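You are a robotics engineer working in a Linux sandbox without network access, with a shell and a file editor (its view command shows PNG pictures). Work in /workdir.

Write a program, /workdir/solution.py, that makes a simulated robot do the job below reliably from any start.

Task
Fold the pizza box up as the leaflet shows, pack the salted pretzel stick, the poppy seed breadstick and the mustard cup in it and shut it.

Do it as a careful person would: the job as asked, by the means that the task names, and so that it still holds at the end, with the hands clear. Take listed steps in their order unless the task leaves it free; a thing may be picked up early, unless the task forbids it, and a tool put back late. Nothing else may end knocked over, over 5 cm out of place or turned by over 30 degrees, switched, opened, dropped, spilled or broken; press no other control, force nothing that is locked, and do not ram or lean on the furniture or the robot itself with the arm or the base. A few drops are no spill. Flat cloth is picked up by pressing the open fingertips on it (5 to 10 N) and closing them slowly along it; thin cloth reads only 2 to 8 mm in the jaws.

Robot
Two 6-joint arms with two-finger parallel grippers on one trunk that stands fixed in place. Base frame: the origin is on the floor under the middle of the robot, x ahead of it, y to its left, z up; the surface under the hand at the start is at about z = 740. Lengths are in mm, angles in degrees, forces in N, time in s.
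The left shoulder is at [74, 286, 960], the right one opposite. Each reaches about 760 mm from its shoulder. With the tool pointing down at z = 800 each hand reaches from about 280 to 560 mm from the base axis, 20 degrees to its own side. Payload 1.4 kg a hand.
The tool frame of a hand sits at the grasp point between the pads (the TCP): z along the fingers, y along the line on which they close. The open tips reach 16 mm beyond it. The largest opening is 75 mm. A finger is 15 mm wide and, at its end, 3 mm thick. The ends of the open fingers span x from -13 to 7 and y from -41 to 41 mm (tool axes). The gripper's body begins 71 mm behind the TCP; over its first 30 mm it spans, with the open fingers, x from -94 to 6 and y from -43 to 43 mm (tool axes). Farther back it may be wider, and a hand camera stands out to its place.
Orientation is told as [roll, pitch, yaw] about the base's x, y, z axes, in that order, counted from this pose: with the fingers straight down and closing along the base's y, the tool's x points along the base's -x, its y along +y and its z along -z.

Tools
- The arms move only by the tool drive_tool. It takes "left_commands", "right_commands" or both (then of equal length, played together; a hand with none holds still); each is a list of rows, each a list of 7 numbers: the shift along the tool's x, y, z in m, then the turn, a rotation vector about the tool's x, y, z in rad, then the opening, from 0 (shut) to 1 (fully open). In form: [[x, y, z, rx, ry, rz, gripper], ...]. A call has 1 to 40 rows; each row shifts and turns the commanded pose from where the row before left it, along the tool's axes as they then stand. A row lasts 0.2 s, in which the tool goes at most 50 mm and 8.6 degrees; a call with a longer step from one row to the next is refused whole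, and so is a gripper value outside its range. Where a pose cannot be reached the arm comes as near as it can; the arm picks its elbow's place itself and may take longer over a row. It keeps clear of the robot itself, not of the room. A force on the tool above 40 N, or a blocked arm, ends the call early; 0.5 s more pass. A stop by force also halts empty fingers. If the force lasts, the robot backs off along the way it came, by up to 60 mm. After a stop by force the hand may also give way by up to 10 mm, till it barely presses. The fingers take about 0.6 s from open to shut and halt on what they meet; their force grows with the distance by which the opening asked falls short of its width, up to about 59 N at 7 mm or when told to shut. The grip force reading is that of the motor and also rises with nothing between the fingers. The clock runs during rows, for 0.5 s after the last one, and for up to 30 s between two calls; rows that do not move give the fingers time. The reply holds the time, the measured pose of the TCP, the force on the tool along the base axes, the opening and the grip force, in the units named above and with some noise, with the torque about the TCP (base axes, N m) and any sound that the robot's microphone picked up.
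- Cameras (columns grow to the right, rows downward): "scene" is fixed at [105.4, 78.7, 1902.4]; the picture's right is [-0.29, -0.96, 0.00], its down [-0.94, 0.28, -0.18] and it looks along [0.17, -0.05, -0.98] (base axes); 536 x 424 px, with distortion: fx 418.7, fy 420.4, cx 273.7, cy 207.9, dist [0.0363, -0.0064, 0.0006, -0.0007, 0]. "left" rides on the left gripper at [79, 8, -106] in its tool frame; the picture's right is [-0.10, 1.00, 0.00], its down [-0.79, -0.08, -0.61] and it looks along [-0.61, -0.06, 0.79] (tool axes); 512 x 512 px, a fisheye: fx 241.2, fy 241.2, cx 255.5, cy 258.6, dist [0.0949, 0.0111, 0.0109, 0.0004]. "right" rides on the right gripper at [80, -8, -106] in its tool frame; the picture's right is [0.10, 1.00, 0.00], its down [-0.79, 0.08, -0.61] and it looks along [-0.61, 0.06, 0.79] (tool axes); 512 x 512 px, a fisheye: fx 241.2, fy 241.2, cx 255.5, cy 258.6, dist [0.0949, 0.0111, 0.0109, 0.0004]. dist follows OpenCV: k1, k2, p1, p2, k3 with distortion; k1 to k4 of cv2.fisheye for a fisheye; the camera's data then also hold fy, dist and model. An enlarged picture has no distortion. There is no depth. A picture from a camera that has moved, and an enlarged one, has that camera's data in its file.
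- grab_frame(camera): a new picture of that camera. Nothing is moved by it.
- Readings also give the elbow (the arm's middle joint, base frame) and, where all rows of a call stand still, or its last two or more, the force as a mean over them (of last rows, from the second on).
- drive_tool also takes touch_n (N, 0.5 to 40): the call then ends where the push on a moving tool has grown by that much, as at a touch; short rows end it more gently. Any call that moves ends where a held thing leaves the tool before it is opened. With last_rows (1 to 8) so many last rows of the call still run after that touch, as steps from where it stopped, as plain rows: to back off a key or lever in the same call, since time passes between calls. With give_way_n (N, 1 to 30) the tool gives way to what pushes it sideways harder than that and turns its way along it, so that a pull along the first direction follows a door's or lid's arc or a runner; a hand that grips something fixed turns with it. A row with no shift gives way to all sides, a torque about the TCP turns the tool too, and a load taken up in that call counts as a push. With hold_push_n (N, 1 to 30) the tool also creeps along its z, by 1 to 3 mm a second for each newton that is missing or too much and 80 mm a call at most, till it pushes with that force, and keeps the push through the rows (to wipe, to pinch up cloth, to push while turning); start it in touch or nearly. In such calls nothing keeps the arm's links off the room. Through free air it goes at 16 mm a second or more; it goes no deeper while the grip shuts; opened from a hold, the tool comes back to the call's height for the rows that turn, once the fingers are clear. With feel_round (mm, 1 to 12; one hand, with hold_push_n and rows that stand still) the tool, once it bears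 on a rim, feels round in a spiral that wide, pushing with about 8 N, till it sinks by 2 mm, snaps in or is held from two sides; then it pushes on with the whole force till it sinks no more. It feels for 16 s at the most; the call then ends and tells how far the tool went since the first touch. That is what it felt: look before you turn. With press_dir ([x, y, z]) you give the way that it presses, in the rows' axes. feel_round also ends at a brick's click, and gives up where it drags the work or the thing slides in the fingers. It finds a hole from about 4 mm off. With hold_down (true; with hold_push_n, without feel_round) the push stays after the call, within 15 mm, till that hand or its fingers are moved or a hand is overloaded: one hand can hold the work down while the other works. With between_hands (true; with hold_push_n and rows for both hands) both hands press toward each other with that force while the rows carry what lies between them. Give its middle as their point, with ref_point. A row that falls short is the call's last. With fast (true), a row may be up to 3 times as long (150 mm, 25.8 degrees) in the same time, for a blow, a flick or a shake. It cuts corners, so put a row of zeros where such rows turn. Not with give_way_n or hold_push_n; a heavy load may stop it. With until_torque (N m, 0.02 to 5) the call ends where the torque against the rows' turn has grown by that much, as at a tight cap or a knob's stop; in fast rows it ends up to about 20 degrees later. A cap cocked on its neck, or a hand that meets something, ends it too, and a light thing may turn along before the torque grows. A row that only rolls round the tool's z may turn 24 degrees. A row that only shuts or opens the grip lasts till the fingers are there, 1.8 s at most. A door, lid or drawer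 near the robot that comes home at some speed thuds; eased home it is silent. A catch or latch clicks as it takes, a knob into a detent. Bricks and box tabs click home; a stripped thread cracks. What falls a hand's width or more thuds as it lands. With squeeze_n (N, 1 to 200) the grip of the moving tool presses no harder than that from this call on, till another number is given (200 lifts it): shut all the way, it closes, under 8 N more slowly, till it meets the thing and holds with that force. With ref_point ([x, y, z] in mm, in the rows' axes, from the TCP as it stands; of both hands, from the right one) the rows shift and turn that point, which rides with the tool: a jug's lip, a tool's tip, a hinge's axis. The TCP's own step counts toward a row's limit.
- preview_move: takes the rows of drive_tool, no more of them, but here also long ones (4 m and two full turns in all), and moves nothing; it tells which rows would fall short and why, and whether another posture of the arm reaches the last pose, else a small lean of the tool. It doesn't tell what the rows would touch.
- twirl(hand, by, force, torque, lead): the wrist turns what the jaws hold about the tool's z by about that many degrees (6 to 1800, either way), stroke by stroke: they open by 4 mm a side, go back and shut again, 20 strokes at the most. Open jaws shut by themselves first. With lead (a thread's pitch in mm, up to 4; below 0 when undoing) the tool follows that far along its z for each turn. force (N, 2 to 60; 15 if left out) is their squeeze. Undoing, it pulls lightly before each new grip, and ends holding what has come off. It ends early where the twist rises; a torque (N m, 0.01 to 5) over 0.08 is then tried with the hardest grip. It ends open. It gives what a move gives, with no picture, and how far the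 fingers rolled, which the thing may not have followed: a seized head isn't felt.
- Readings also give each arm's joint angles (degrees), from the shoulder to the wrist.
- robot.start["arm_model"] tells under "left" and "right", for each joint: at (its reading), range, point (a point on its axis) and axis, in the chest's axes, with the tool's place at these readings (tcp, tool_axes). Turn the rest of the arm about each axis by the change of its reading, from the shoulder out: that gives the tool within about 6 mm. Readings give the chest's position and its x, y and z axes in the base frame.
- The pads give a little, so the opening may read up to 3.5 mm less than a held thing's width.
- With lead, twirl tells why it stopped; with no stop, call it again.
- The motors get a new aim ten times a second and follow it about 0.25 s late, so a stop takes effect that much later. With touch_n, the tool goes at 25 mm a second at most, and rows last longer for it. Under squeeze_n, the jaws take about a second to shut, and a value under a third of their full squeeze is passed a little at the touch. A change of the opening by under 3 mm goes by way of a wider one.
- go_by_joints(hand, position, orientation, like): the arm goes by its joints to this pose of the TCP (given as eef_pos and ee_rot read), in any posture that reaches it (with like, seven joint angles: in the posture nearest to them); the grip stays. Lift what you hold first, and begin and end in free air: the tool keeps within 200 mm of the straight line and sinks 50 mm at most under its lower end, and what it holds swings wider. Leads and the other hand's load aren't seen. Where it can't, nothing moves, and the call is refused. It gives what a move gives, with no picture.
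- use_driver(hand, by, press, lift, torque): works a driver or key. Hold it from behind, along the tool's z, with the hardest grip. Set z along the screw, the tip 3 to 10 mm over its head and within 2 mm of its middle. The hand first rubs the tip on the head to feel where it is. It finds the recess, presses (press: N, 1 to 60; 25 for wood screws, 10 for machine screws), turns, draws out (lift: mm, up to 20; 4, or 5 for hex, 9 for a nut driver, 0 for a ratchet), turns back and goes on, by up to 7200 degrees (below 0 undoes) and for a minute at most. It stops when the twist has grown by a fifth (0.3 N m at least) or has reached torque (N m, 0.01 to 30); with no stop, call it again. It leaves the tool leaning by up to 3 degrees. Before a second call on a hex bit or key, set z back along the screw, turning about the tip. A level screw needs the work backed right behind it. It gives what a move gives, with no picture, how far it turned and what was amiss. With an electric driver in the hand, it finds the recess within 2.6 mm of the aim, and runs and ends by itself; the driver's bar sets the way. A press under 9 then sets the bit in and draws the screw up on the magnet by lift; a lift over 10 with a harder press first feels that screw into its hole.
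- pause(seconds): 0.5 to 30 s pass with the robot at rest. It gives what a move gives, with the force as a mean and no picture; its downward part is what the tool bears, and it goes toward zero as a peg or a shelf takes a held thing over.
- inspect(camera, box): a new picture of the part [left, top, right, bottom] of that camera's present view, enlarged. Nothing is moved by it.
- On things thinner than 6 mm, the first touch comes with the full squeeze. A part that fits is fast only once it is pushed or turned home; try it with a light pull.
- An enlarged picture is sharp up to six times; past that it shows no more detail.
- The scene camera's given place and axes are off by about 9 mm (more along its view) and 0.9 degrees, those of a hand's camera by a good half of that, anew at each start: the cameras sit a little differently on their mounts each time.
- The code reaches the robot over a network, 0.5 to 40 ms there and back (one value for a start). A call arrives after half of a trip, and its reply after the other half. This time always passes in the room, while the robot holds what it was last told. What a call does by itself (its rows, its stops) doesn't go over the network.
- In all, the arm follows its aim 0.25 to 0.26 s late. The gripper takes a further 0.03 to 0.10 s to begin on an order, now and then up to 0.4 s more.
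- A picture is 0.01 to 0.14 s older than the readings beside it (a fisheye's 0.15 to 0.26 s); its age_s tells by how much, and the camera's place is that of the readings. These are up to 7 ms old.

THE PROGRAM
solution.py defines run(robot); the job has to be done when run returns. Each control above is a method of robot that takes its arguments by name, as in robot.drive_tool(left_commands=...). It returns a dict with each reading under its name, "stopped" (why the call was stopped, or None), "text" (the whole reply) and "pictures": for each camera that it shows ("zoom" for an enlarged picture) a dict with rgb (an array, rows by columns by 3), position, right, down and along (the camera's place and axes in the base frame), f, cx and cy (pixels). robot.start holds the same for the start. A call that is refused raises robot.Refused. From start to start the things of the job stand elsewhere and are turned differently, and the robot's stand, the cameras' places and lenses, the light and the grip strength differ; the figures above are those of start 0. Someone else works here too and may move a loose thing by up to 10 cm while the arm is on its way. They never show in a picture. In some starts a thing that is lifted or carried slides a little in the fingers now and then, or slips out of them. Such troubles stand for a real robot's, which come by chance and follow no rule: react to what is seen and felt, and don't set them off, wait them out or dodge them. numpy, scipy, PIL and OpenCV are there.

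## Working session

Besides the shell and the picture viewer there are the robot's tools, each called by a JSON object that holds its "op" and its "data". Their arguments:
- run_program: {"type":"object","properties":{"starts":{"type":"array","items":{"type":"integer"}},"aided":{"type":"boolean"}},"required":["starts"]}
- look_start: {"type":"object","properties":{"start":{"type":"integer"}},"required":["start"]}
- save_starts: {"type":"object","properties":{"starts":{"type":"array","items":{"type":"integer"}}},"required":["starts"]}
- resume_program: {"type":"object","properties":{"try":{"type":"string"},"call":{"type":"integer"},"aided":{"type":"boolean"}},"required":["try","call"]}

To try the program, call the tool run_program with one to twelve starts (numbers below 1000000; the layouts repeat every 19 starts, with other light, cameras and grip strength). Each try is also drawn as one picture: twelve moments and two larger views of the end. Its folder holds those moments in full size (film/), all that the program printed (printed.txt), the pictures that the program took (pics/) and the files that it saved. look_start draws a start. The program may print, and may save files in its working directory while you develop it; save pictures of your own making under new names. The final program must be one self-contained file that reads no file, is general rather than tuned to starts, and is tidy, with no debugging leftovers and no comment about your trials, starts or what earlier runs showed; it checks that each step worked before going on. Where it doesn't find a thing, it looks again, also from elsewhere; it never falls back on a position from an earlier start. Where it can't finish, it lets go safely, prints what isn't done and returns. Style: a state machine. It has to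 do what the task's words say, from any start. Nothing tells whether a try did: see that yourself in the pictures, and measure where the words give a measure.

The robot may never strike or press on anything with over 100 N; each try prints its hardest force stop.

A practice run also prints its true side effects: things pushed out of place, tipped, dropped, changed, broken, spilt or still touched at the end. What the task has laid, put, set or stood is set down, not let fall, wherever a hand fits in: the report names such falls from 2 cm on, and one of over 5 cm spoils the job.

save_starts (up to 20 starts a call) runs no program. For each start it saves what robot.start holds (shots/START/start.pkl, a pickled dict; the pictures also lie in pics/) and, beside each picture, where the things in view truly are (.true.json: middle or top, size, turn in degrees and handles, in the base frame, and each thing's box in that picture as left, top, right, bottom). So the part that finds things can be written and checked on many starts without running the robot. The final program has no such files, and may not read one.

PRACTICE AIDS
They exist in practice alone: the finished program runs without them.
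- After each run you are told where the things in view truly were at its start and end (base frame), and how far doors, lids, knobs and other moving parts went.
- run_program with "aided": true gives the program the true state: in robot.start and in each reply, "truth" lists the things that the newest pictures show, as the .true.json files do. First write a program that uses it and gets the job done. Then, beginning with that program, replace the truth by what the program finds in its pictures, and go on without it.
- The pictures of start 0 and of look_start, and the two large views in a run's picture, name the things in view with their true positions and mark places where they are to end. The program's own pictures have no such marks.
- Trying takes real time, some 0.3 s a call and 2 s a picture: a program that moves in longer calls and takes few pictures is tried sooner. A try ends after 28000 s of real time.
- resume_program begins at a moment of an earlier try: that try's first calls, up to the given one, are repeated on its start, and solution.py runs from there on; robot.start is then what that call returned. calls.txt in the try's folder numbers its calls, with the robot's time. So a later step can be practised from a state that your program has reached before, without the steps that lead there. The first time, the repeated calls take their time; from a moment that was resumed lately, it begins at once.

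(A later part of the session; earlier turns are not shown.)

```bash
cd /workdir && cat src/e_survey.py src/f_things.py src/h_job.py dev/rig.py
```

```text
# ---------------------------------------------------------------- calibration and free table

# Joint offsets, sag, the shoulder's shift and turn, the camera's shift and turn.
CAL_SPREAD = np.repeat([2, 3, .05, .2, 8, 1, 6, .5], [5, 1, 2, 2, 3, 3, 3, 3])
FINGERTIP_FRAME = [135, 150, 375, 390]


def find_fingertips(view):
    """Pixels of the two open fingertips in an enlarged picture with card behind them."""
    colour = view.image[:290] @ vec(1, 0, -1)
    count, labels = cv2.connectedComponents(np.uint8(colour < .55 * np.median(colour)))
    tips = []
    for number in range(1, count):
        rows, columns = np.nonzero(labels == number)
        if len(rows) > 900 and rows[-1] == len(colour) - 1 and rows[0] > 60:
            tips.append((columns[rows <= rows[20]].mean(), rows[:20].mean()))
    return np.array(sorted(tips))


def sighting_weight(sighting):
    """Matrix that turns a miss in a sighted camera's place and turn into standard deviations."""
    box, view, _ = sighting
    edges = find_edges(view, expected_edges(view, box), 3)
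    J = np.array([edge_misses(view.moved(step), box, edges) - edge_misses(view, box, edges) for step in np.eye(6)])
    covariance = np.linalg.inv(J @ J.T + 1e-4 * np.eye(6)) + np.diag(np.repeat([.5, .12], 3) ** 2)
    return np.linalg.inv(np.linalg.cholesky(covariance))


def calibrate(box, shots, fingertips):
    """Fits both arms to the camera places that the blank gave; returns the blank, the fits and each shot's miss.

    shots holds each arm's (joint readings, sighting), fingertips its (enlarged view, pixels, opening).
    """
    weights = np.array([sighting_weight(sighting) for arm in shots for _, sighting in shots[arm]])

    def cals(x):
        return [(arm, arm.cal + change) for arm, change in zip(shots, x[3:].reshape(len(shots), -1))]

    def camera_misses(x):
        guess, rows = box.moved(x[:3]), []
        for arm, cal in cals(x):
            for q, (blank, view, _) in shots[arm]:
                p, R = arm.camera(cal, *true_pose(arm.hand, cal, q))
                rows.append(np.r_[guess.world(blank.local(view.p)) - p, turn_of(guess.axes @ blank.axes.T @ view.R @ R.T)])
        return np.einsum('nij,nj->ni', weights, rows)

    def misses(x):
        rows = [camera_misses(x)]
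        for arm, cal in cals(x):
            view, pixels, width = fingertips[arm]
            view.p, view.R = arm.camera(cal, ZERO, np.eye(3))
            rows.append((view.pixels(vec(4.5, 0, 15.3) + np.outer((-1, 1), Y) * (width / 2 + 2.2)) - pixels) / .7)
        return np.concatenate(rows, axis=None)

    spread = np.r_[30, 30, 8, np.tile(CAL_SPREAD, len(shots))]
    unknowns = np.zeros(len(spread))
    for scale in (30, 3):
        unknowns = settle(misses, (2 * scale) ** 2, unknowns, spread, scale)
    return box.moved(unknowns[:3]), cals(unknowns), np.linalg.norm(camera_misses(unknowns), axis=1)


class Table:
    """How much free table there is around each place; the air before its near edge counts as free."""

    CELL, CORNER = 5, vec(0, -700)

    def __init__(self, blank, sightings):
        grid = np.moveaxis(np.mgrid[0:900:self.CELL, -700:700:self.CELL, TABLE:TABLE + 1][..., 0], 0, -1)
        free = cv2.dilate(np.uint8(panel_at(blank.local(grid)) >= 0), np.ones((5, 5), np.uint8)) > 0
        for box, view, _ in sightings:
            free |= sample(view.table, view.pixels(box.world(blank.local(grid)))) > .9
        edge = (free[:, 80:-80].mean(1) > .7).argmax()
        free[:edge + 2] = True
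        self.edge = edge * self.CELL
        self.room = cv2.distanceTransform(cv2.medianBlur(np.uint8(free), 3), cv2.DIST_L2, 3).T * self.CELL

    def spot(self, box, x, y, yaw):
        """The box standing clear of everything, as near as may be to a pose that is told for a lid on the left."""
        wish = Box(x, y * box.lid_side, yaw if box.lid_side > 0 else 180 - yaw, box.angles)
        rim = box.place(RIM, RIM_PANEL)[::3]
        rim = rim[rim[:, 2] < 60]
        rim = np.vstack([rim, [vec(u, rim[:, 1].min() - 22, 0) for u in (-10, 15, 40)]])
        shifts = np.array(list(product(range(-40, 41, 4), range(-100, 101, 5), [0])), float)
        choices = []
        for swing in range(-12, 13, 3):
            points = wish.moved(swing * Z).world(rim) + shifts[:, None]
            crowding = np.maximum(16 - sample(self.room, (points[..., :2] - self.CORNER) / self.CELL), 0)
            overhang = np.maximum(self.edge + 45 - x - shifts[:, 0], 0)
            cost = (crowding ** 2).sum(1) / 40 + overhang + shifts ** 2 @ vec(15, 30, 1) ** -2 + (swing / 6) ** 2
            choices.append((cost.min(), *shifts[cost.argmin(), :2], swing))
        return wish.moved(min(choices)[1:])


# ---------------------------------------------------------------- the things to pack

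# Place across the tray, size, grip force, and the side of the table on which to look first.
Thing = namedtuple('Thing', 'name u length width squeeze side')
THINGS = [Thing('salted pretzel stick', 47, 150, 37, 4, -1), Thing('poppy seed breadstick', 0, 150, 37, 4, -1),
          Thing('mustard cup', -55, 53, 53, 8, 1)]

# Middle of a thing's foot, and the way in which it is longest.
Find = namedtuple('Find', 'foot axis')


def plan_grasp(arm, thing, find, box):
    """Goals for taking a thing and for setting it down in the tray, with the fingers as upright as the reach allows."""
    axis = find.axis if thing.length > thing.width else arm.outward(find.foot)
    headings = (Y, -Y) if thing.length > thing.width else (rz(20 * arm.side * box.lid_side) @ X, X)
    leans = sorted(product(range(-35, 36, 5), range(-15, 16, 3)), key=lambda lean: abs(lean[0]) + 3 * abs(lean[1]))

    def on(foot, heading, along, across):
        R = axes(-Z, -heading) @ ry(-along) @ rx(across)
        depth = 10 - (thing.width / 2 + 11) * abs(sind(across)) - 4 * abs(sind(along))
        return Goal(foot + 14.5 * Z - R @ vec(-1, 0, TIP - depth), R, 0, step=10)

    def room(goal):
        return min(arm.aim(raised(goal, lift))[1] for lift in (0, 80))

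    for lean, sense in product(leans, (1, -1)):
        pick = on(find.foot, sense * axis, *lean)
        if room(pick) > 3:
            place = max((on(box.world(vec(thing.u, 2, 3)), box.axes @ heading, *lean) for heading in headings), key=room)
            if room(place) > 3:
                return pick, place
    raise GiveUp(f'the {thing.name} is out of reach')


def find_thing(view, thing, box):
    return None


# ---------------------------------------------------------------- the job

# Poses of the box (x, y, yaw; lid on the left) at which the hands reach their work best.
FAR_SIDE_SPOT, WORK_SPOT, WING_SPOT, PACK_SPOT = (352, -50, -3), (385, -58, 0), (380, -70, 35), (380, -55, -4)
UPRIGHT = 68


class Job(Hands):
    """The state machine: each state looks at the work, does what is still missing and names the next state."""

    def __init__(self, robot):
        super().__init__(robot)
        self.tries = Counter()
        self.packed = []

    def attempt(self, what, limit=3):
        self.tries[what] += 1
        if self.tries[what] > limit:
            raise GiveUp(f'could not {what}')

    def bring_to(self, wish):
        """Moves the box to a spot unless it is there; tells whether it had to."""
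        spot = self.table.spot(self.box, *wish)
        if self.box.near(spot, (12, 20, 6)):
            return False
        self.attempt('move the box', 8)
        standing = [side for side in SIDES if self.box.angles[side] > UPRIGHT]
        self.carry(min(standing, key=lambda side: abs(self.box.world(PANELS[side].pivot)[0] - 380)), spot)
        return True

    def survey(self):
        """finding the flat box"""
        self.attempt('measure the flat box', 4)
        left, right = self.arms.values()
        self.park(left, right)
        sighting = max((find_blank(self.picture(camera)) for camera in ('scene', *HANDS)), key=lambda s: s.agreement)
        self.box, shots, fingertips = sighting.box, {}, {}
        for arm in left, right:
            shots[arm] = self.sight_from(arm, SURVEY)
            fingertips[arm] = self.sight_fingertips(arm)
            self.park(arm)
        shots[left] += self.sight_from(left, SURVEY[:1])
        if min(map(len, shots.values())) < 6:
            return self.survey
        self.box, cals, misses = calibrate(self.box, shots, fingertips)
        if max(np.percentile(misses, 80), misses[len(shots[left]) - 1]) > 7:
            return self.survey
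        for arm, cal in cals:
            arm.recalibrate(cal)
        self.table = Table(self.box, [sighting for _, sighting in shots[left] + shots[right]])
        self.front, self.rear = (right, left)[::self.box.lid_side]
        return self.fold_sides

    def fold_sides(self):
        """folding the side walls"""
        self.look_over_box()
        flat = [side for side in SIDES if self.box.angles[side] < UPRIGHT]
        if not flat:
            return self.fold_ears
        side = flat[-1] if self.box.world(vec(-148, -50, 0))[0] < 216 else flat[0]
        far = side == 'far side'
        if len(flat) == 1 and self.bring_to(FAR_SIDE_SPOT if far else WORK_SPOT):
            return self.fold_sides
        self.attempt(f'fold the {side}', 7)
        u = np.clip(315 - self.box.pose[0], -35, -15) if far else 50
        self.hold(self.rear, vec(u, 55, 3), vec(.1, -.5, -1), 22, X * (3 if far else -3))
        self.look(self.front)
        if self.box.angles[side] < 7:
            self.pinch_up(side)
        else:
            self.sweep_over(side, .4 if far else .2)
        self.release(self.rear)
        return self.fold_sides

    def fold_ears(self):
        """folding the four ears in"""
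        self.look_over_box()
        if self.bring_to(WORK_SPOT):
            return self.fold_ears
        for end, sense, enough in ('back', 1, 88), ('front', -1, UPRIGHT):
            ears = [ear for ear in (f'far {end} ear', f'near {end} ear') if self.box.angles[ear] < enough]
            if ears:
                self.attempt(f'fold the {end} ears')
                worker, holder = (self.rear, self.front)[::sense]
                self.hold(holder, vec(0, -50 * sense, 3), vec(.1, .4 * sense, -1), 12)
                for ear in ears:
                    self.crease_ear(worker, ear)
                self.release(holder)
                return self.fold_ears
        return self.fold_front_wall

    def fold_front_wall(self):
        """folding the front wall over the ears"""
        self.look_over_box()
        upright, curl = self.box.angles['front wall'], self.box.angles['wall top'] + self.box.angles['inner wall']
        if upright > 80 and (self.clicks >= 2 or self.tries['seat the tabs'] >= 2):
            return self.fold_back_wall
        if self.bring_to(WORK_SPOT):
            return self.fold_front_wall
        if upright < 11 and curl < 40:
            self.attempt('start the front wall')
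            self.crease_front_wall()
            return self.fold_front_wall
        self.hold(self.rear, vec(-10, 75, 3), vec(.1, -.7, -1), 18)
        self.look(self.front)
        if curl < 40:
            self.attempt('curl the front wall')
            self.curl_front_wall()
        elif upright < 80:
            self.attempt('roll the inner wall over', 4)
            self.roll_inner_wall()
            self.seat_tabs()
        else:
            self.attempt('seat the tabs')
            self.move({self.front: [on_front_wall(self.box, 50, 80, step=FREE), on_front_wall(self.box, 50, -10, step=12)]})
            self.seat_tabs()
        self.release(self.rear)
        return self.fold_front_wall

    def wing_spot(self):
        return self.table.spot(self.box.folded({'back wall': 60}), *WING_SPOT).folded(self.box.angles)

    def fold_back_wall(self):
        """folding the back wall"""
        self.take_box()
        if self.unsure:
            self.look_along_lid()
        if self.box.angles['back wall'] > 25:
            return self.fold_wings
        self.attempt('fold the back wall')
        self.swing_box(self.wing_spot().tipped(40))
        self.crease_back_wall()
        return self.fold_back_wall

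    def fold_wings(self):
        """folding the lid's wings"""
        self.take_box()
        self.swing_box(self.wing_spot().tipped(max(0, 62 - self.box.angles['back wall'] - self.box.angles['lid'])))
        self.expect('back wall', self.box.angles['back wall'], 20, 56)
        self.look_along_lid()
        wings = [wing for wing in WINGS if self.box.angles[wing] < 80]
        if not wings:
            self.park(self.rear)
            return self.fold_flap
        self.attempt(f'fold the {wings[0]}')
        self.crease_wing(wings[0])
        return self.fold_wings

    def fold_flap(self):
        """folding the lid's flap"""
        self.take_box()
        self.swing_box(self.table.spot(self.box, *PACK_SPOT))
        self.expect('back wall', self.box.angles['back wall'], 20, 56)
        self.look_over_box()
        if self.box.angles['flap'] > 58:
            self.leave_box()
            return self.pack
        self.attempt('fold the flap')
        self.crease_flap()
        return self.fold_flap

    def pack(self):
        """packing the box"""
        if len(self.packed) == len(THINGS):
            return self.shut
        thing = THINGS[len(self.packed)]
        self.attempt(f'pack the {thing.name}', 7)
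        self.look_over_box()
        self.park(*self.arms.values())
        find = self.seek(thing)
        arm = self.arms['left' if find.foot[1] > 0 else 'right']
        self.go({arm: raised(plan_grasp(arm, thing, find, self.box)[0], 90, opening=OPEN)})
        closer = self.spot_thing(arm, thing)
        if not closer or norm(closer.foot - find.foot) > 30:
            return self.pack
        pick, place = plan_grasp(arm, thing, closer, self.box)
        if self.pick_up(arm, thing, pick) and self.put_down(arm, thing, place):
            self.packed.append(thing)
        return self.pack

    def shut(self):
        """shutting the lid"""
        self.look_over_box()
        if self.box.angles['back wall'] + self.box.angles['lid'] > 174:
            return None
        self.attempt('shut the lid')
        self.lower_lid()
        self.look(self.front)
        self.tuck_flap()
        return self.shut

    def recover(self, upset):
        """Frees the hands that hold nothing, and finds a lost box from above."""
        self.resync()
        for arm in self.arms.values():
            arm.goal = arm.goal._replace(opening=0 if arm in self.holding else min(OPEN, arm.width + 20))
        free = [arm for arm in self.arms.values() if arm not in self.holding]
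        for arm in free:
            self.release(arm, 30 * Z - 50 * arm.goal.R[:, 2])
        if isinstance(upset, Lost):
            self.park(*free)
            self.box = search(self.box, [self.picture('scene')], 270, 60, self.unsure)

    def let_go(self):
        if self.front in self.holding:
            self.swing_box(self.table.spot(self.box, *PACK_SPOT))
            self.leave_box()
        self.park(*self.arms.values())

    def work(self):
        state, upset = self.survey, None
        try:
            while state:
                try:
                    if upset:
                        self.recover(upset)
                    state, upset = state(), None
                except (Upset, self.robot.Refused) as error:
                    upset = error
                    self.attempt(f'finish {state.__doc__}', 5)
        except GiveUp as reason:
            print(f'Not done from {state.__doc__} on: {reason}.')
        self.let_go()


def run(robot):
    Job(robot).work()


# ================= development rig
import pickle, inspect as _inspect, time as _time, traceback
np.set_printoptions(precision=1,suppress=True,linewidth=200)
SHORT={'near side':'ns','far side':'fs','front wall':'fw','wall top':'top','inner wall':'in','back wall':'bw','lid':'lid','flap':'flap','near wing':'nW','far wing':'fW','far front ear':'ffe','near front ear':'nfe','far back ear':'fbe','near back ear':'nbe'}
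class Rig(Job):
    def __init__(s,robot):
        s.f=open('log.txt','w'); s.truth={}; s.fresh={}; s.n=0; s.raw=[]; s.old={}; s.states=[]; s.lidside=1
        if STATE:
            d=pickle.loads(bytes.fromhex(STATE)); pics=robot.start.get('pictures'); robot.start['pictures']={h:dict(position=ZERO,right=X,down=Y,along=Z) for h in HANDS}
        Job.__init__(s,robot)
        if STATE:
            for h,a in s.arms.items(): a.__dict__.update(d[h]); a.goal=Goal(*d[h]['goal'])
            s.box=Box(*d['box']); s.table=Table.__new__(Table); s.table.edge=d['edge']; s.table.room=cv2.imdecode(d['room'],0).astype('f4')
            s.front,s.rear=(s.arms['right'],s.arms['left'])[::s.box.lid_side]; s.holding={s.arms[h] for h in d['holding']}; s.packed=THINGS[:d['packed']]
            s.__dict__.update(d['rest']); s.survey=getattr(s,d['state'])
        s.note(robot.start)
    def log(s,*a): print(*a,file=s.f,flush=True)
    def dump(s,state):
        d={h:{**a.__dict__,'goal':tuple(a.goal)} for h,a in s.arms.items()}
        d.update(box=(*s.box.pose,s.box.angles,s.box.tip),edge=s.table.edge,room=cv2.imencode('.png',np.uint8(np.minimum(s.table.room,20)))[1],holding=[a.hand for a in s.holding],packed=len(s.packed),state=state,
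                 rest={k:getattr(s,k) for k in ('unsure','tries','clicks','n','truth','lidside')})
        open('s%d.hex'%s.n,'w').write(pickle.dumps(d).hex())
    def note(s,r):
        f={x['name'].replace('pizza box ',''):x for x in r.get('truth',[])}
        if 'pizza box' in f: s.lidside=1 if cosd(f['pizza box']['yaw'])>0 else -1
        n,fa=('near','far')[::s.lidside]
        f={k.replace('left',n).replace('right',fa).replace('lid ',''):v for k,v in f.items()}
        for v in f.values(): v['n']=s.n
        s.truth.update(f)
    def ask(s,control,**a):
        s.n+=1; r=Job.ask(s,control,**a); s.note(r)
        if control in('grab_frame','inspect'): s.raw.append(next(iter(r['pictures'].values())))
        elif control!='preview_move':
            s.moved=s.n
            odd=[l for l in r['text'].split('\n') if not l.startswith(('time','left_','right_','chest','left joints','right joints','stops so'))]
            if odd and (control=='drive_tool' or 'heard' in r['text']): s.log('  !!',s.n,str(odd)[:230])
        return r
    def view(s,arm):
        v=Job.view(s,arm); s.raw[-1]=(s.raw[-1],v.p,v.R,*arm.pose(),arm.width); return v
    def true_box(s):
        PV={'near side':(-96.5,0),'far side':(96.5,0),'back wall':(0,101.5),'front wall':(0,-101.5),'pizza box':(0,0)}
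        F={k:v for k,v in s.truth.items() if v['n']>=getattr(s,'moved',0)}
        ang={k:v['now'] for k,v in F.items() if 'now' in v}; tip=F['pizza box']['tilt'] if 'pizza box' in F and s.box.tip else s.box.tip
        a=[];b=[]
        for k,v in F.items():
            if k in PV: a.append((PV[k][0]*s.lidside,-101.5+(PV[k][1]+101.5)*cosd(tip))); b.append(v.get('pivot',v['centre'])[:2])
        if len(a)<2: return None,ang
        a=np.array(a)@[1,1j];b=np.array(b)@[1,1j]; z=((b-b.mean())*np.conj(a-a.mean())).sum()
        if 'pizza box' in F: z+=1e4*np.exp(1j*np.radians(F['pizza box']['yaw']))
        z/=abs(z); o=b.mean()-z*a.mean(); box=Box(o.real,o.imag,np.degrees(np.angle(z)),None,tip)
        if 'back wall' not in ang and 'flap' in F and 'lid' in F:
            d=box.local(vec(*F['flap']['pivot']))-box.local(vec(*F['lid']['pivot'])); ang['back wall']=(atand(d[2],d[1])+30)%360-30-ang['lid']
        return box,ang
    def changes(s):
        b=s.truth.get('pizza box'); new={SHORT[k]:round(v['now']) for k,v in s.truth.items() if 'now' in v}
        if b: new['box']=(*map(round,b['centre'][:2]),round(b['yaw']),b['tilt'])
        ch={k:v for k,v in new.items() if abs(np.subtract(v,s.old.get(k,0))).max()>1.5}; s.old.update(ch)
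        return ' '.join('%s=%s'%kv for kv in ch.items())
    def move(s,ways,**o):
        who=[f.function for f in _inspect.stack(0)[1:3]][0]
        try: Job.move(s,ways,**o)
        finally:
            if s.table and who!='go':
                t=''
                for a in ways:
                    p,R=a.pose(); at=a.goal.at*vec(1,0,0)+vec(0,np.sign(a.goal.at[1])*a.width/2,TIP); q,Rq,j=chain(a.hand,a.q); w=1/(STIFFNESS*FRICTION_LAG+.08)
                    F=np.linalg.lstsq(jacobian(j,q+Rq@at)*w[:,None],a.load()*w,rcond=None)[0]@s.box.axes
                    t+=' %s(%.0f %.0f %.0f) F(%.0f %.0f %.0f) w%.1f'%(a.hand[0],*s.box.local(p+R@at),*F,a.width)
                s.log('  ',s.n,who[:10],t,s.changes())
    def store(s,kind,**d):
        pickle.dump(dict(d,truth=s.truth,n=s.n,moved=getattr(s,'moved',0)),open('%s%d.pkl'%(kind,s.n),'wb'))
    def look(s,*arms):
        prior,unsure=s.box,dict(s.unsure); s.raw=[]; ok=True
        try: Job.look(s,*arms)
        except Lost:
            ok=False; s.log(' LOST')
            if not TRUTH: raise
        finally:
            raw=list(s.raw)
            if s.truth and SCENE: s.ask('grab_frame',camera='scene')
            tb,ang=s.true_box(); b=s.box
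            s.store('look',raw=raw,prior=(*prior.pose,prior.angles,prior.tip),unsure=unsure,true=tb and (*tb.pose,ang,tb.tip),who=_inspect.stack(0)[1].function)
            t=' look %d %s'%(s.n,b.pose)+''.join(' %s=%.0f'%(SHORT[k],b.angles[k]) for k in unsure)
            if tb: e=b.pose-tb.pose; e[2]=wrap(e[2]); t+=' ERR %s'%e+''.join(' %s%+.0f'%(SHORT[k],b.angles[k]-v) for k,v in ang.items() if abs(b.angles[k]-v)>2.5)
            s.log(t,'|',s.changes())
        if TRUTH: s.box=(tb or s.box).folded({**(prior.angles if TRUTH>1 else s.box.angles),**ang}); s.unsure={}
    def spot_thing(s,arm,t,*a):
        s.raw=[]; f=Job.spot_thing(s,arm,t,*a); c=s.truth.get(t.name)
        s.store('thing',raw=list(s.raw),name=t.name,box=(*s.box.pose,s.box.angles,s.box.tip))
        s.log(' thing',s.n,t.name[:7],f and (f.foot,round(atand(f.axis[1],f.axis[0]))),c and (c['centre'],c['yaw'],c['tilt']))
        return Find(vec(*c['centre'][:2],c['foot_top_z'][0]),rz(c['yaw'])@X) if TRUTH and c else f
    def recover(s,upset):
        s.log('UPSET',s.n,repr(upset)[:300],traceback.extract_tb(upset.__traceback__)[2:4][-1].name); print('UPSET',s.n,str(upset)[:90]); Job.recover(s,upset)
def _wrap(name):
    def state(s):
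        if name==STOP: return None
        if name!='survey': s.dump(name)
        s.log('==',name,s.n,'t=%.0f'%s.reply['time']); s.states.append(name)
        r=getattr(Job,name)(s)
        if name=='survey':
            s.log(s.box.pose,[a.cal.round(2).tolist() for a in s.arms.values()],s.table and s.table.edge)
            if s.table: cv2.imwrite('room.png',np.uint8(np.minimum(s.table.room*8,255)))
        return r
    state.__doc__=getattr(Job,name).__doc__; setattr(Rig,name,state)
for _n in 'survey fold_sides fold_ears fold_front_wall fold_back_wall fold_wings fold_flap pack shut'.split(): _wrap(_n)
_cal=calibrate
def calibrate(*a):
    r=_cal(*a); RIG.log('misses',r[2],[np.array([x[1].agreement*10 for x in v]) for v in a[1].values()],[len(v[1]) for v in a[2].values()]); return r
def run(robot):
    global RIG
    RIG=Rig(robot); t0=_time.process_time(); RIG.work()
    print(dict(Counter(RIG.states)).values(),'t',round(RIG.reply['time']),'cpu',round(_time.process_time()-t0),'clicks',RIG.clicks)
```

```bash
cd /workdir && cat src/g_hands.py
```

```text
# ---------------------------------------------------------------- handwork

# Poses from which a hand sights the blank: the fingertips' x, their way toward the hand's own side and their
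# height, the lean of the fingers in these first two directions, and the camera's bearing.
SURVEY = [(390, 60, 160, 0, -.2, 0), (290, 60, 260, .3, -.4, 0), (300, 40, 100, .1, -.3, -40),
          (340, 30, 110, -.15, -1, 0), (440, 60, 110, .35, -.3, 10), (380, 100, 110, .05, .55, 0),
          (390, 110, 130, .1, .25, 60), (450, 130, 100, 0, -.35, 90), (290, 110, 100, -.1, -.1, 90),
          (350, 170, 240, .2, -.4, 130)]
# The way of the finger that rolls the inner wall down: its v and z, the opening, the tilt, and its force in v and z.
ROLL = [(-65, 79, 53, 43, 3, 0), (-60, 69, 51, 31, 2.5, -1.5), (-58, 58, 49, 18, 1.5, -4), (-58, 50, 48, 9, 0, -8),
        (-61, 42, 46, 6, -2, -10), (-66, 33, 40, 4, -3, -9), (-73, 25, 32, 2, -2, -6), (-81, 19, 23, 0, -1, -4),
        (-80, 9, 24, 0, 0, -9)]
LOOKOUTS = [(400, 420), (290, 420), (380, 560), (380, 250)]


def between(first, last, step):
    """Evenly spaced values after the first and up to the last."""
    return np.linspace(first, last, int(abs(last - first) / step) + 2)[1:]


def on_front_wall(box, opening=0, lift=0, press=0, **how):
    return box.goal(vec(0, -98, 22 + lift), -Z, -X, opening, force=-Z * press, **how)


class Hands(Body):
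    """The single looks, holds and folds that the job is made of."""

    def __init__(self, robot):
        super().__init__(robot)
        self.box = self.table = self.front = self.rear = None
        self.unsure = {}
        self.holding = set()

    # Looking

    def picture(self, camera):
        return View(self.ask('grab_frame', camera=camera)['pictures'][camera])

    def view(self, arm):
        view, pose = self.picture(arm.hand), arm.pose()
        view.p, view.R = arm.camera(arm.cal, *pose)
        view.hide_hand(*pose, arm.width)
        return view

    def go(self, goals):
        """Takes arms through free air to these goals and lets them come to rest."""
        self.move({arm: [arm.within_reach(goal)._replace(step=FREE)] * 3 for arm, goal in goals.items()})

    def park(self, *arms):
        self.go({arm: Goal(vec(230, arm.side * 480, 1030), axes(-Z, rz(arm.side * 30) @ -X), OPEN) for arm in arms})

    def sight_from(self, arm, poses):
        frame, shots = Box(0, np.clip(self.box.world(40 * Y)[1], -60, 60), 90 - 90 * arm.side), []
        for *point, ahead, aside, bearing in poses:
            self.go({arm: frame.goal(point, vec(ahead, aside, -1), rz(-bearing) @ -X, 0)})
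            shots.append((arm.q, sight_blank(self.view(arm), self.box, 90, 12)))
        return [(q, sighting) for q, sighting in shots if sighting.agreement > .65]

    def sight_fingertips(self, arm):
        for v in sorted((0, 60, 240), key=lambda v: abs(self.box.world(v * Y)[1] - 100 * arm.side)):
            self.go({arm: self.box.goal(vec(-50, v, 55), -Z, -X, OPEN)})
            view = View(self.ask('inspect', camera=arm.hand, box=FINGERTIP_FRAME)['pictures']['zoom'])
            pixels = find_fingertips(view)
            if len(pixels) == 2:
                return view, pixels, arm.width
        raise Upset(f'the {arm.hand} fingertips are not in sight')

    def look(self, *arms):
        """Brings the box's pose and the creases last worked on up to date."""
        box = track(self.box, [self.view(arm) for arm in arms], self.unsure)
        if not box:
            raise Lost('the box is not in sight')
        self.box, self.unsure = box, {}

    def look_over_box(self):
        box = self.box
        u = np.clip(box.pose[0], 330, 420) - box.pose[0]
        goals = {self.front: box.goal(vec(u, -140, 160), vec(0, .25, -1), -X, 0),
                 self.rear: box.goal(vec(u, 140, 160), vec(0, -.25, -1), -X, 0)}
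        if box.angles['back wall'] > 12:
            goals[self.rear] = box.goal(vec(u + 40, 230, 300), vec(.1, -.3, -1), -X, 0)
        goals = {arm: goal for arm, goal in goals.items() if arm not in self.holding}
        self.go(goals)
        self.look(*goals)

    def expect(self, name, angle, lowest, highest):
        """Notes the angle at which a crease should come to rest, and the range in which to look for it."""
        self.box = self.box.folded({name: angle})
        self.unsure[name] = np.arange(lowest, highest + 1, 6.0)

    # Holding

    def hold(self, arm, point, fingers, force, bias=ZERO):
        """Presses the shut fingertips on a point of the box."""
        def above(lift, **how):
            return self.box.goal(point + lift * Z, fingers, -X, 0, **how)

        fingers = arm.within_reach(above(75)).R[:, 2] @ self.box.axes
        self.move({arm: [above(75, step=FREE), above(7, step=20), above(0, step=2), above(0, force=-Z * force),
                         above(0, force=bias - Z * force)]})

    def release(self, arm, way=75 * Z):
        eased = arm.goal._replace(p=arm.pose()[0], force=ZERO, step=20)
        self.move({arm: [eased, eased._replace(p=eased.p + way)]})

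    def grip(self, arm, goal, thickness=3):
        """Goes to a goal with open fingers and shuts them on card."""
        closing = [goal._replace(opening=thickness + (goal.opening - thickness) * share) for share in (.55, .22, .06)]
        self.move({arm: [goal._replace(step=16), *closing] + [goal._replace(opening=0)] * 2}, squeeze_n=200)
        if not thickness * .3 < arm.width < thickness + 6:
            raise Upset(f'the {arm.hand} hand missed the card')

    def carry(self, side, spot):
        """Slides the box to a spot by one of its side walls."""
        def on_wall(box, opening, lift=0, **how):
            hinge, up, _ = box.folded({side: 85}).hinge(side, -45)
            return box.goal(hinge + up * 24 + lift * Z, -up, -Y, opening, **how)

        self.park(self.rear)
        self.move({self.front: [on_wall(self.box, 45, 60, step=FREE)]})
        self.grip(self.front, on_wall(self.box, 45))
        self.box = spot
        self.move({self.front: [on_wall(spot, 0, step=12)]})
        self.move({self.front: [on_wall(spot, 45)] * 2 + [on_wall(spot, 45, 60)]})

    def take_box(self):
        """Grips the finished front wall."""
        if self.front not in self.holding:
            self.look_over_box()
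            self.park(self.rear)
            self.move({self.front: [on_front_wall(self.box, 50, 80, step=FREE)]})
            self.grip(self.front, on_front_wall(self.box, 50), 10)
            self.holding.add(self.front)

    def swing_box(self, spot):
        """Takes the held box to a spot, tipped on the way so that its lid passes over everything."""
        tip = np.interp(self.box.angles['back wall'], (0, 40), (35, 20))
        way = [on_front_wall(box.tipped(tip), lift=3) for box in (self.box, spot)]
        if self.box.near(spot, 8):
            way = []
        self.move({self.front: way + [on_front_wall(spot), on_front_wall(spot, press=5)]})
        self.box = spot

    def leave_box(self):
        if self.front in self.holding:
            self.holding.clear()
            self.move({self.front: [self.front.goal._replace(force=ZERO, opening=40)] * 2})
            self.release(self.front)

    # Side walls and ears

    def pinch_up(self, side):
        """Starts a flat side wall: one finger pins the base while the other lifts the wall's edge."""
        box, arm = self.box, self.front
        hinge, out, _ = box.folded({side: 0}).hinge(side, -55)
        edge, push = hinge + out * WALL - 1.5 * Z, -17 * Z - 5.5 * out

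        def fingers(tilt):
            return out * sind(tilt) - Z * cosd(tilt)

        def at_edge(gap, lift, **how):
            return box.goal(edge + out * gap + lift * Z, fingers(-4), -Y, OPEN, out, **how)

        def pinning(span, tilt, width, lift=0, **how):
            return box.goal(edge - out * span + (3 + lift) * Z, fingers(tilt), -Y, width, -out, **how)

        self.expect(side, 10, 0, 30)
        self.move({arm: [at_edge(6, 60, step=FREE), at_edge(6, 8, step=20), at_edge(6, 0, step=2.7, force=-1.5 * Z),
                         *[at_edge(0, 0, step=3, force=-2 * Z - 4 * out)] * 2, pinning(76, -3.5, OPEN, force=push)]})
        self.move({arm: [pinning(76, -3.5, 73, force=push, opening=0)] * 4}, squeeze_n=14)
        span, way = arm.width + 2, []
        for angle in np.linspace(4, 30, 8):
            x, z = arm.width + WALL * (cosd(angle) - 1), WALL * sind(angle) - 3
            way.append(pinning(span, atand(z, x), np.hypot(x, z), force=push + out * angle / 12, opening=0))
        if arm.width > 45:
            self.move({arm: way})
            self.wait(2)
        self.move({arm: [pinning(span, 20, OPEN), pinning(span, 20, OPEN, 10), pinning(span, 0, OPEN, 60)]})

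    def sweep_over(self, side, lean):
        """Hooks one finger under a started side wall and folds it far over, so that it stays upright."""
        box, arm, start = self.box, self.front, self.box.angles[side]
        hinge, out, _ = box.folded({side: 0}).hinge(side, -45)

        def behind(angle, radius=WALL, gap=0, lift=0, along=0, across=0, **how):
            _, up, inward = box.folded({side: angle}).hinge(side)
            tilt = np.interp(angle, (50, 100), (-12, 0))
            depth = np.interp(angle, (35, 60, 85, 105), (min(20, WALL * sind(start) - 1), 18, 18, 0))
            return box.goal(hinge + up * radius - inward * 1.5 + out * gap + lift * Z,
                            out * sind(tilt) - Z * cosd(tilt) + Y * lean, -Y, 50, out, depth,
                            inward * across - up * along, **how)

        self.expect(side, 80, 0, 96)
        self.move({arm: [behind(start, gap=6, lift=45, step=FREE), behind(start, gap=6, lift=6, step=12),
                         behind(start, gap=6, step=3), behind(start, along=4.5, step=3)]})
        self.move({arm: [behind(a, along=np.interp(a, (25, 70), (4.5, 0)),
                                across=min(.27 * (a - start), np.interp(a, (50, 75), (5.5, 5))))
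                         for a in between(start, 82, 7)]})
        self.move({arm: [behind(a, np.interp(a, (85, 105), (WALL, 40.5)), across=np.interp(a, (90, 135), (5, 7.5)))
                         for a in np.linspace(92, 135, 7)]})
        self.wait(7)
        self.move({arm: [behind(a, 41.5) for a in (130, 115, 100, 85, 70)] + [behind(70, lift=40)]})

    def crease_ear(self, arm, ear):
        """Pushes an ear far over; the push grows where the finger lags."""
        box, start = self.box, max(0, self.box.angles[ear])
        side, end = (1 if 'far' in ear else -1), (1 if 'back' in ear else -1)
        furthest, extra = 145 + 10 * end, 0.0

        def behind(angle, gap=7, lift=0, push=0, **how):
            hinge, along, inward = box.folded({ear: angle}).hinge(ear, side * 128)
            camera = -X - Y * end * (side < 0) * np.interp(angle, (20, 100), (1.2, 0))
            return box.goal(hinge + along * 41 - inward * gap + lift * Z, vec(.15 * (side > 0), -end * .2, -1), camera, 0,
                            force=inward * push, **how)

        self.expect(ear, 90, 0, 120)
        self.move({arm: [behind(start, 24, 45, step=FREE), behind(start, 24, step=15), behind(start)]})
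        for stage in np.array_split(between(start, furthest, 14), 3):
            for _ in range(4):
                self.move({arm: [behind(a, push=min(1.1, (a - start) / 10) + extra) for a in stage]})
                stage = stage[-1:]
                if box.axes @ box.folded({ear: stage[0]}).hinge(ear)[2] @ arm.lag() < 8:
                    break
                extra += .8
        self.wait(4.5 + 1.5 * end)
        self.move({arm: [behind(a) for a in between(furthest, 85, 20)] + [behind(70, lift=45)]})

    # Front wall

    def crease_front_wall(self):
        """Starts the front crease by tipping the tray up while the front wall is held down."""
        box, arm = self.box, self.rear
        hinge, up, _ = box.folded({'near side': 88}).hinge('near side', 55)

        def on_wall(tip, opening=0, lift=0, **how):
            return box.tipped(tip).goal(hinge + up * 24 + lift * Z, rx(-30) @ -up, Y, opening, **how)

        self.expect('front wall', 19, 0, 42)
        self.hold(self.front, vec(-5, -124, 3), vec(.05, .75, -1), 18)
        self.move({arm: [on_wall(0, 45, 70, step=FREE)]})
        self.grip(arm, on_wall(0, 45))
        self.move({arm: [on_wall(tip, force=3 * Z) for tip in np.linspace(4, 38, 7)]})
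        self.wait(6)
        self.move({arm: [on_wall(28), on_wall(20)]})
        self.release(self.front, -120 * self.front.goal.R[:, 2])
        self.move({arm: [on_wall(tip) for tip in (14, 8, 4, 0, 0)] + [on_wall(0, 45)] * 2 + [on_wall(0, 45, 70)]})

    def curl_front_wall(self):
        """Forks the started front wall up, grips the inner wall and creases the wall's top."""
        box, arm, start = self.box, self.front, self.box.angles['front wall']

        def inner_wall(angle, curl):
            return box.folded({'front wall': angle, 'wall top': curl * .94, 'inner wall': curl * .06}).hinge('inner wall')

        def fork(angle, gap=0, lift=0, **how):
            hinge, out, inward = inner_wall(angle, 0)
            force = inward * min(2.6, (angle - start) * .1) - out * np.interp(angle, (20, 50), (2.5, 0))
            return box.goal(hinge + out * 50.4 - inward * 1.5 - Y * gap + lift * Z, rx(min(90 - angle, 40)) @ -Z + .1 * X,
                            -X, 36, -Y, 22, force * (gap == 0), **how)

        def gripping(angle, curl, push=0, opening=0, back=0):
            hinge, out, _ = inner_wall(angle, curl)
            return box.goal(hinge + out * (back - 6.5), .1 * X - out, -X, opening, force=rx(-angle) @ Z * push, step=12)

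        self.expect('front wall', 35, 6, 60)
        self.expect('wall top', 58, 0, 78)
        self.move({arm: [fork(start, 45, 45, step=FREE), fork(start, 14, step=12), fork(start, step=4),
                         *map(fork, between(start, 52, 6))]})
        closing = (24, 30), (14, 20), (12, 10), *[(12, 0)] * 3, *[(0, 0)] * 3
        self.move({arm: [gripping(52, 6, 2.4, opening, back) for opening, back in closing]}, squeeze_n=200)
        if arm.width < 1:
            raise Upset('the fingers missed the inner wall')
        self.move({arm: [gripping(angle, 12, 2) for angle in (60, 68, 76, 84, 88)]})
        self.wait(3)
        for angle, curl in (60, 50), (35, 85), (22, 106):
            self.move({arm: [gripping(angle, curl, -4.5)]})
        self.wait(6)
        self.move({arm: [gripping(30, 90, -2), gripping(40, 68), *[gripping(40, 68, 0, 40)] * 2,
                         gripping(40, 68, 0, 40, 75)]})

    def roll_inner_wall(self):
        """One finger keeps the front wall upright while the other rolls the inner wall down over the ears."""
        box, arm, start, trim = self.box, self.front, self.box.angles['front wall'], 0.0

        def outside(angle, push=0, back=0, lift=0, **how):
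            hinge, up, inward = box.folded({'front wall': angle}).hinge('front wall')
            return box.goal(hinge + up * 41 - inward * 1.5 + rx(53) @ Z * back + lift * Z, rx(53) @ -Z, -X, OPEN, -Y,
                            force=inward * push, **how)

        self.expect('front wall', 89, 35, 95)
        self.expect('wall top', 90, 54, 90)
        self.expect('inner wall', 89, 5, 113)
        self.move({arm: [outside(start, back=100, lift=50, step=FREE), outside(start - 9, back=80),
                         outside(start - 9, step=12)] + [outside(a, (a - start) * .06) for a in np.linspace(start, 80, 7)]})
        for goal in [outside(88, 3.2)] + [box.goal(vec(0, v, z), rx(tilt) @ -Z, -X, opening, Y, force=vec(0, *force), step=9)
                                          for v, z, opening, tilt, *force in ROLL]:
            for _ in range(3):
                self.move({arm: [goal._replace(force=goal.force + box.axes[:, 1] * trim)]})
                lag = arm.lag() @ box.axes[:, 1]
                trim = np.clip(trim + .12 * lag, -2, 2)
                if abs(lag) < 2:
                    break

    def seat_tabs(self):
        """With the fingers astride the double wall: squeezes it, pulls its foot to the slots and presses it home."""
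        box, arm = self.box, self.front

        def astride(z, opening, **how):
            return box.goal(vec(0, -98, z), -Z, -X, opening, **how)

        self.move({arm: [box.goal(vec(0, -103, 11), -Z, -X, width, -Y, opening=0) for width in (16, 10, 10, 10, 10)]},
                  squeeze_n=200)
        self.wait(2)
        self.move({arm: [astride(11, 25)] * 2 + [astride(4, opening) for opening in (25, 25, 12, 0, 0, 0)]})
        self.move({arm: [astride(4, 0, force=-6 * Y)]})
        self.move({arm: [box.goal(vec(0, -93, 6), -Z, -X, opening, Y, force=-7 * Y) for opening in (20, 30, 30, 30)]})
        self.move({arm: [astride(8, 30), astride(75, 30)]})
        self.hold(arm, vec(0, -96, 55), -Z, 20)
        self.wait(5)
        self.release(arm, 50 * Z)

    # Back wall and lid

    def crease_back_wall(self):
        """Takes the flap of the tipped box and raises the lid while the tray is laid flat."""
        box, front, rear, start = self.box, self.front, self.rear, self.box.angles['back wall']

        def on_flap(tip, angle, opening=0, back=0, push=0, **how):
            state = box.tipped(tip).folded({'back wall': angle})
            hinge, out, inward = state.hinge('lid', -30)
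            return state.goal(hinge + out * (168 + back), -out, -X, opening, force=inward * push, **how)

        def together(first, last, push):
            stages = np.linspace(first, last, 9)[1:]
            self.move({front: [on_front_wall(box.tipped(tip), press=5) for tip, _ in stages],
                       rear: [on_flap(*stage, push=push) for stage in stages]})

        self.move({rear: [on_flap(box.tip, start, OPEN, 95, step=FREE)]})
        self.grip(rear, on_flap(box.tip, start, OPEN))
        self.expect('back wall', 40, 0, 60)
        together((box.tip, start), (0, 65), 1)
        self.move({rear: [on_flap(0, angle, push=1) for angle in (72, 79, 86, 91)]})
        self.wait(6)
        together((0, 91), (24, 42), 0)
        self.box = self.box.tipped(24)
        self.move({rear: [on_flap(24, 42, OPEN)] * 2 + [on_flap(24, 42, OPEN, 95)]})

    def on_wing(self, wing, angle, opening=0, back=0, **how):
        hinge, out, _ = self.box.folded({wing: angle}).hinge(wing, 308)
        up = self.box.hinge('lid')[1]
        return self.box.goal(hinge + out * 33 + up * back, -up, -out, opening, **how)

    def look_along_lid(self):
        hinge, up, inward = self.box.hinge('flap')
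        self.go({self.rear: self.box.goal(hinge + up * 70 + X * 50, -up - .15 * inward, inward - X, OPEN)})
        self.look(self.rear)

    def crease_wing(self, wing):
        arm, start = self.rear, self.box.angles[wing]
        self.move({arm: [self.on_wing(wing, start, 60, 100, step=FREE)]})
        self.grip(arm, self.on_wing(wing, start, 60))
        self.expect(wing, 88, 0, 108)
        self.move({arm: [self.on_wing(wing, angle) for angle in between(start, 154, 7)]})
        self.wait(7)
        self.move({arm: [self.on_wing(wing, angle) for angle in (135, 120, 105, 90)]
                   + [self.on_wing(wing, 90, 25)] * 2 + [self.on_wing(wing, 90, 25, 100)]})

    def crease_flap(self):
        box, arm, start = self.box, self.rear, self.box.angles['flap']

        def on_flap(angle, opening=0, back=0, push=0, **how):
            state = box.folded({'flap': angle, 'back wall': min(box.angles['back wall'], 158 - angle)})
            hinge, out, _ = state.hinge('flap')
            return state.goal(hinge + out * (16 + back), .6 * X - out, -X, opening,
                              force=-state.hinge('lid')[2] * push, **how)

        self.move({arm: [on_flap(start, OPEN, 70, step=FREE)]})
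        self.grip(arm, on_flap(start, OPEN))
        self.expect('flap', 70, 0, 96)
        self.move({arm: [on_flap(angle, push=.9) for angle in between(start, 120, 7)]})
        self.wait(7)
        self.move({arm: [on_flap(angle) for angle in (105, 90, 72)] + [on_flap(72, 25)] * 2 + [on_flap(72, 25, 60)]})

    # Packing

    def spot_thing(self, arm, thing):
        return find_thing(self.view(arm), thing, self.box)

    def seek(self, thing):
        """Looks for a thing from above, on its own side of the table first."""
        for side, (x, y) in product((thing.side, -thing.side), LOOKOUTS):
            arm = self.arms['left' if side > 0 else 'right']
            self.go({arm: Goal(vec(x, side * y, 1000), axes(-Z, -X), OPEN)})
            find = self.spot_thing(arm, thing)
            if find:
                return find
        raise Upset(f'the {thing.name} is not in sight')

    def pick_up(self, arm, thing, pick):
        opening = min(OPEN, thing.width + 22)
        self.move({arm: [raised(pick, 40, opening=opening, step=25), pick._replace(opening=opening)]})
        self.move({arm: [pick] * 3}, squeeze_n=thing.squeeze)
        self.move({arm: [raised(pick, 30, step=8), raised(pick, 80, step=20)]})
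        return arm.width > thing.width / 2

    def put_down(self, arm, thing, place):
        way = []
        if self.box.local(arm.goal.p)[1] > 150:
            height = self.box.world(self.box.place(RIM, RIM_PANEL))[:, 2].max() + 45
            way = [arm.within_reach(Goal(vec(*point[:2], height), blend(arm.goal, place, share).R, 0, step=25))
                   for point, share in ((arm.goal.p, 0), (self.box.world(vec(0, 200, 0)), .8))]
        self.move({arm: way + [raised(place, 80, step=25)]})
        self.spot_thing(arm, thing)
        self.move({arm: [raised(place, 20, step=15), place._replace(step=5)]})
        held = arm.width > thing.width / 2
        opening = thing.width + 10
        self.move({arm: [place._replace(opening=opening)] * 2 + [raised(place, 80, opening=opening, step=15)]}, squeeze_n=200)
        self.spot_thing(arm, thing)
        if way: self.move({arm: [way[-1]._replace(opening=opening)]})
        return held

    # Shutting

    def lower_lid(self):
        """Pushes the lid over till its wings are inside the side walls; the rear hand stays on it."""
        box, arm = self.box, self.rear
        start = box.angles['back wall'] + box.angles['lid']

        def behind(angle, gap=0, back=0, **how):
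            hinge, out, inward = box.folded({'back wall': min(angle, 90), 'lid': max(0, angle - 90)}).hinge('lid')
            radius = np.interp(angle, (70, 110, 155), (165, 140, 115))
            push = min((angle - start) * .02, 1) + np.interp(angle, (92, 112, 140, 155), (0, .8, 1.1, .9))
            return box.goal(hinge + out * (radius + back) - inward * (4 + gap),
                            rx(np.interp(angle, (30, 90, 150), (18, 40, 50))) @ -Y + .4 * X, -X, 0,
                            force=push * (inward - .4 * out), **how)

        self.hold(self.front, vec(0, -97, 56), rx(42) @ -Z, 15, 3 * Y)
        self.move({arm: [box.goal(vec(0, 330, 260), rx(50) @ -Y + .5 * X, -X, 0, step=FREE),
                         behind(start, 25, 70, step=FREE), behind(start, 25, step=20), behind(start)]})
        self.expect('back wall', 90, 30, 96)
        self.expect('lid', 66, 0, 90)
        for stage in np.array_split(between(start, 155, 6), 4):
            self.move({arm: [behind(angle) for angle in stage]})
        self.release(self.front, -60 * self.front.goal.R[:, 2])

    def tuck_flap(self):
        """Takes the lid's front edge between the fingers, bends the flap inside the front wall and presses the lid shut."""
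        box, front, rear = self.box, self.front, self.rear
        start = box.angles['lid'], box.angles['flap']

        def astride(lid, flap, back=0, slack=0, lift=0, **how):
            state = box.folded({'back wall': 90, 'lid': lid, 'flap': flap})
            (_, out, down), (hinge, along, inward) = state.hinge('lid'), state.hinge('flap')
            upper, lower = hinge - out * 26 - down * 1.5, hinge + along * 27 - inward * 1.5
            fingers, force = rx(-90) @ unit(upper - lower), down * .5 - out * (flap - start[1]) * .105
            return box.goal((upper + lower) / 2 - fingers * back - Y * lift, fingers, -X, norm(upper - lower) + slack,
                            force=force * (back == 0), **how)

        self.move({front: [astride(*start, 60, 15, 60), astride(*start, 50, 15), astride(*start, 8, 10, step=12),
                           astride(*start, step=4)]})
        self.release(rear, 25 * Z)
        self.hold(rear, vec(0, 96, 57), vec(.1, -.5, -1), 9)
        for stage in ((67, 80), (68, 92)), ((69, 100), (70, 106)), ((74, 106), (78, 106)), ((80, 106), (82, 104)):
            self.move({front: [astride(*angles) for angles in stage]})
        self.expect('back wall', 88, 40, 94)
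        self.expect('lid', 92, 32, 98)
        self.expect('flap', 87, 15, 93)
        self.move({front: [box.goal(vec(0, -97, 55), rx(tilt) @ -Z, -X, 32, -Y, force=-Z * press)
                           for tilt, press in ((40, 1), (20, 2), (0, 4), (0, 10))]})
        self.wait(8)
        self.release(front)
        self.release(rear)
```

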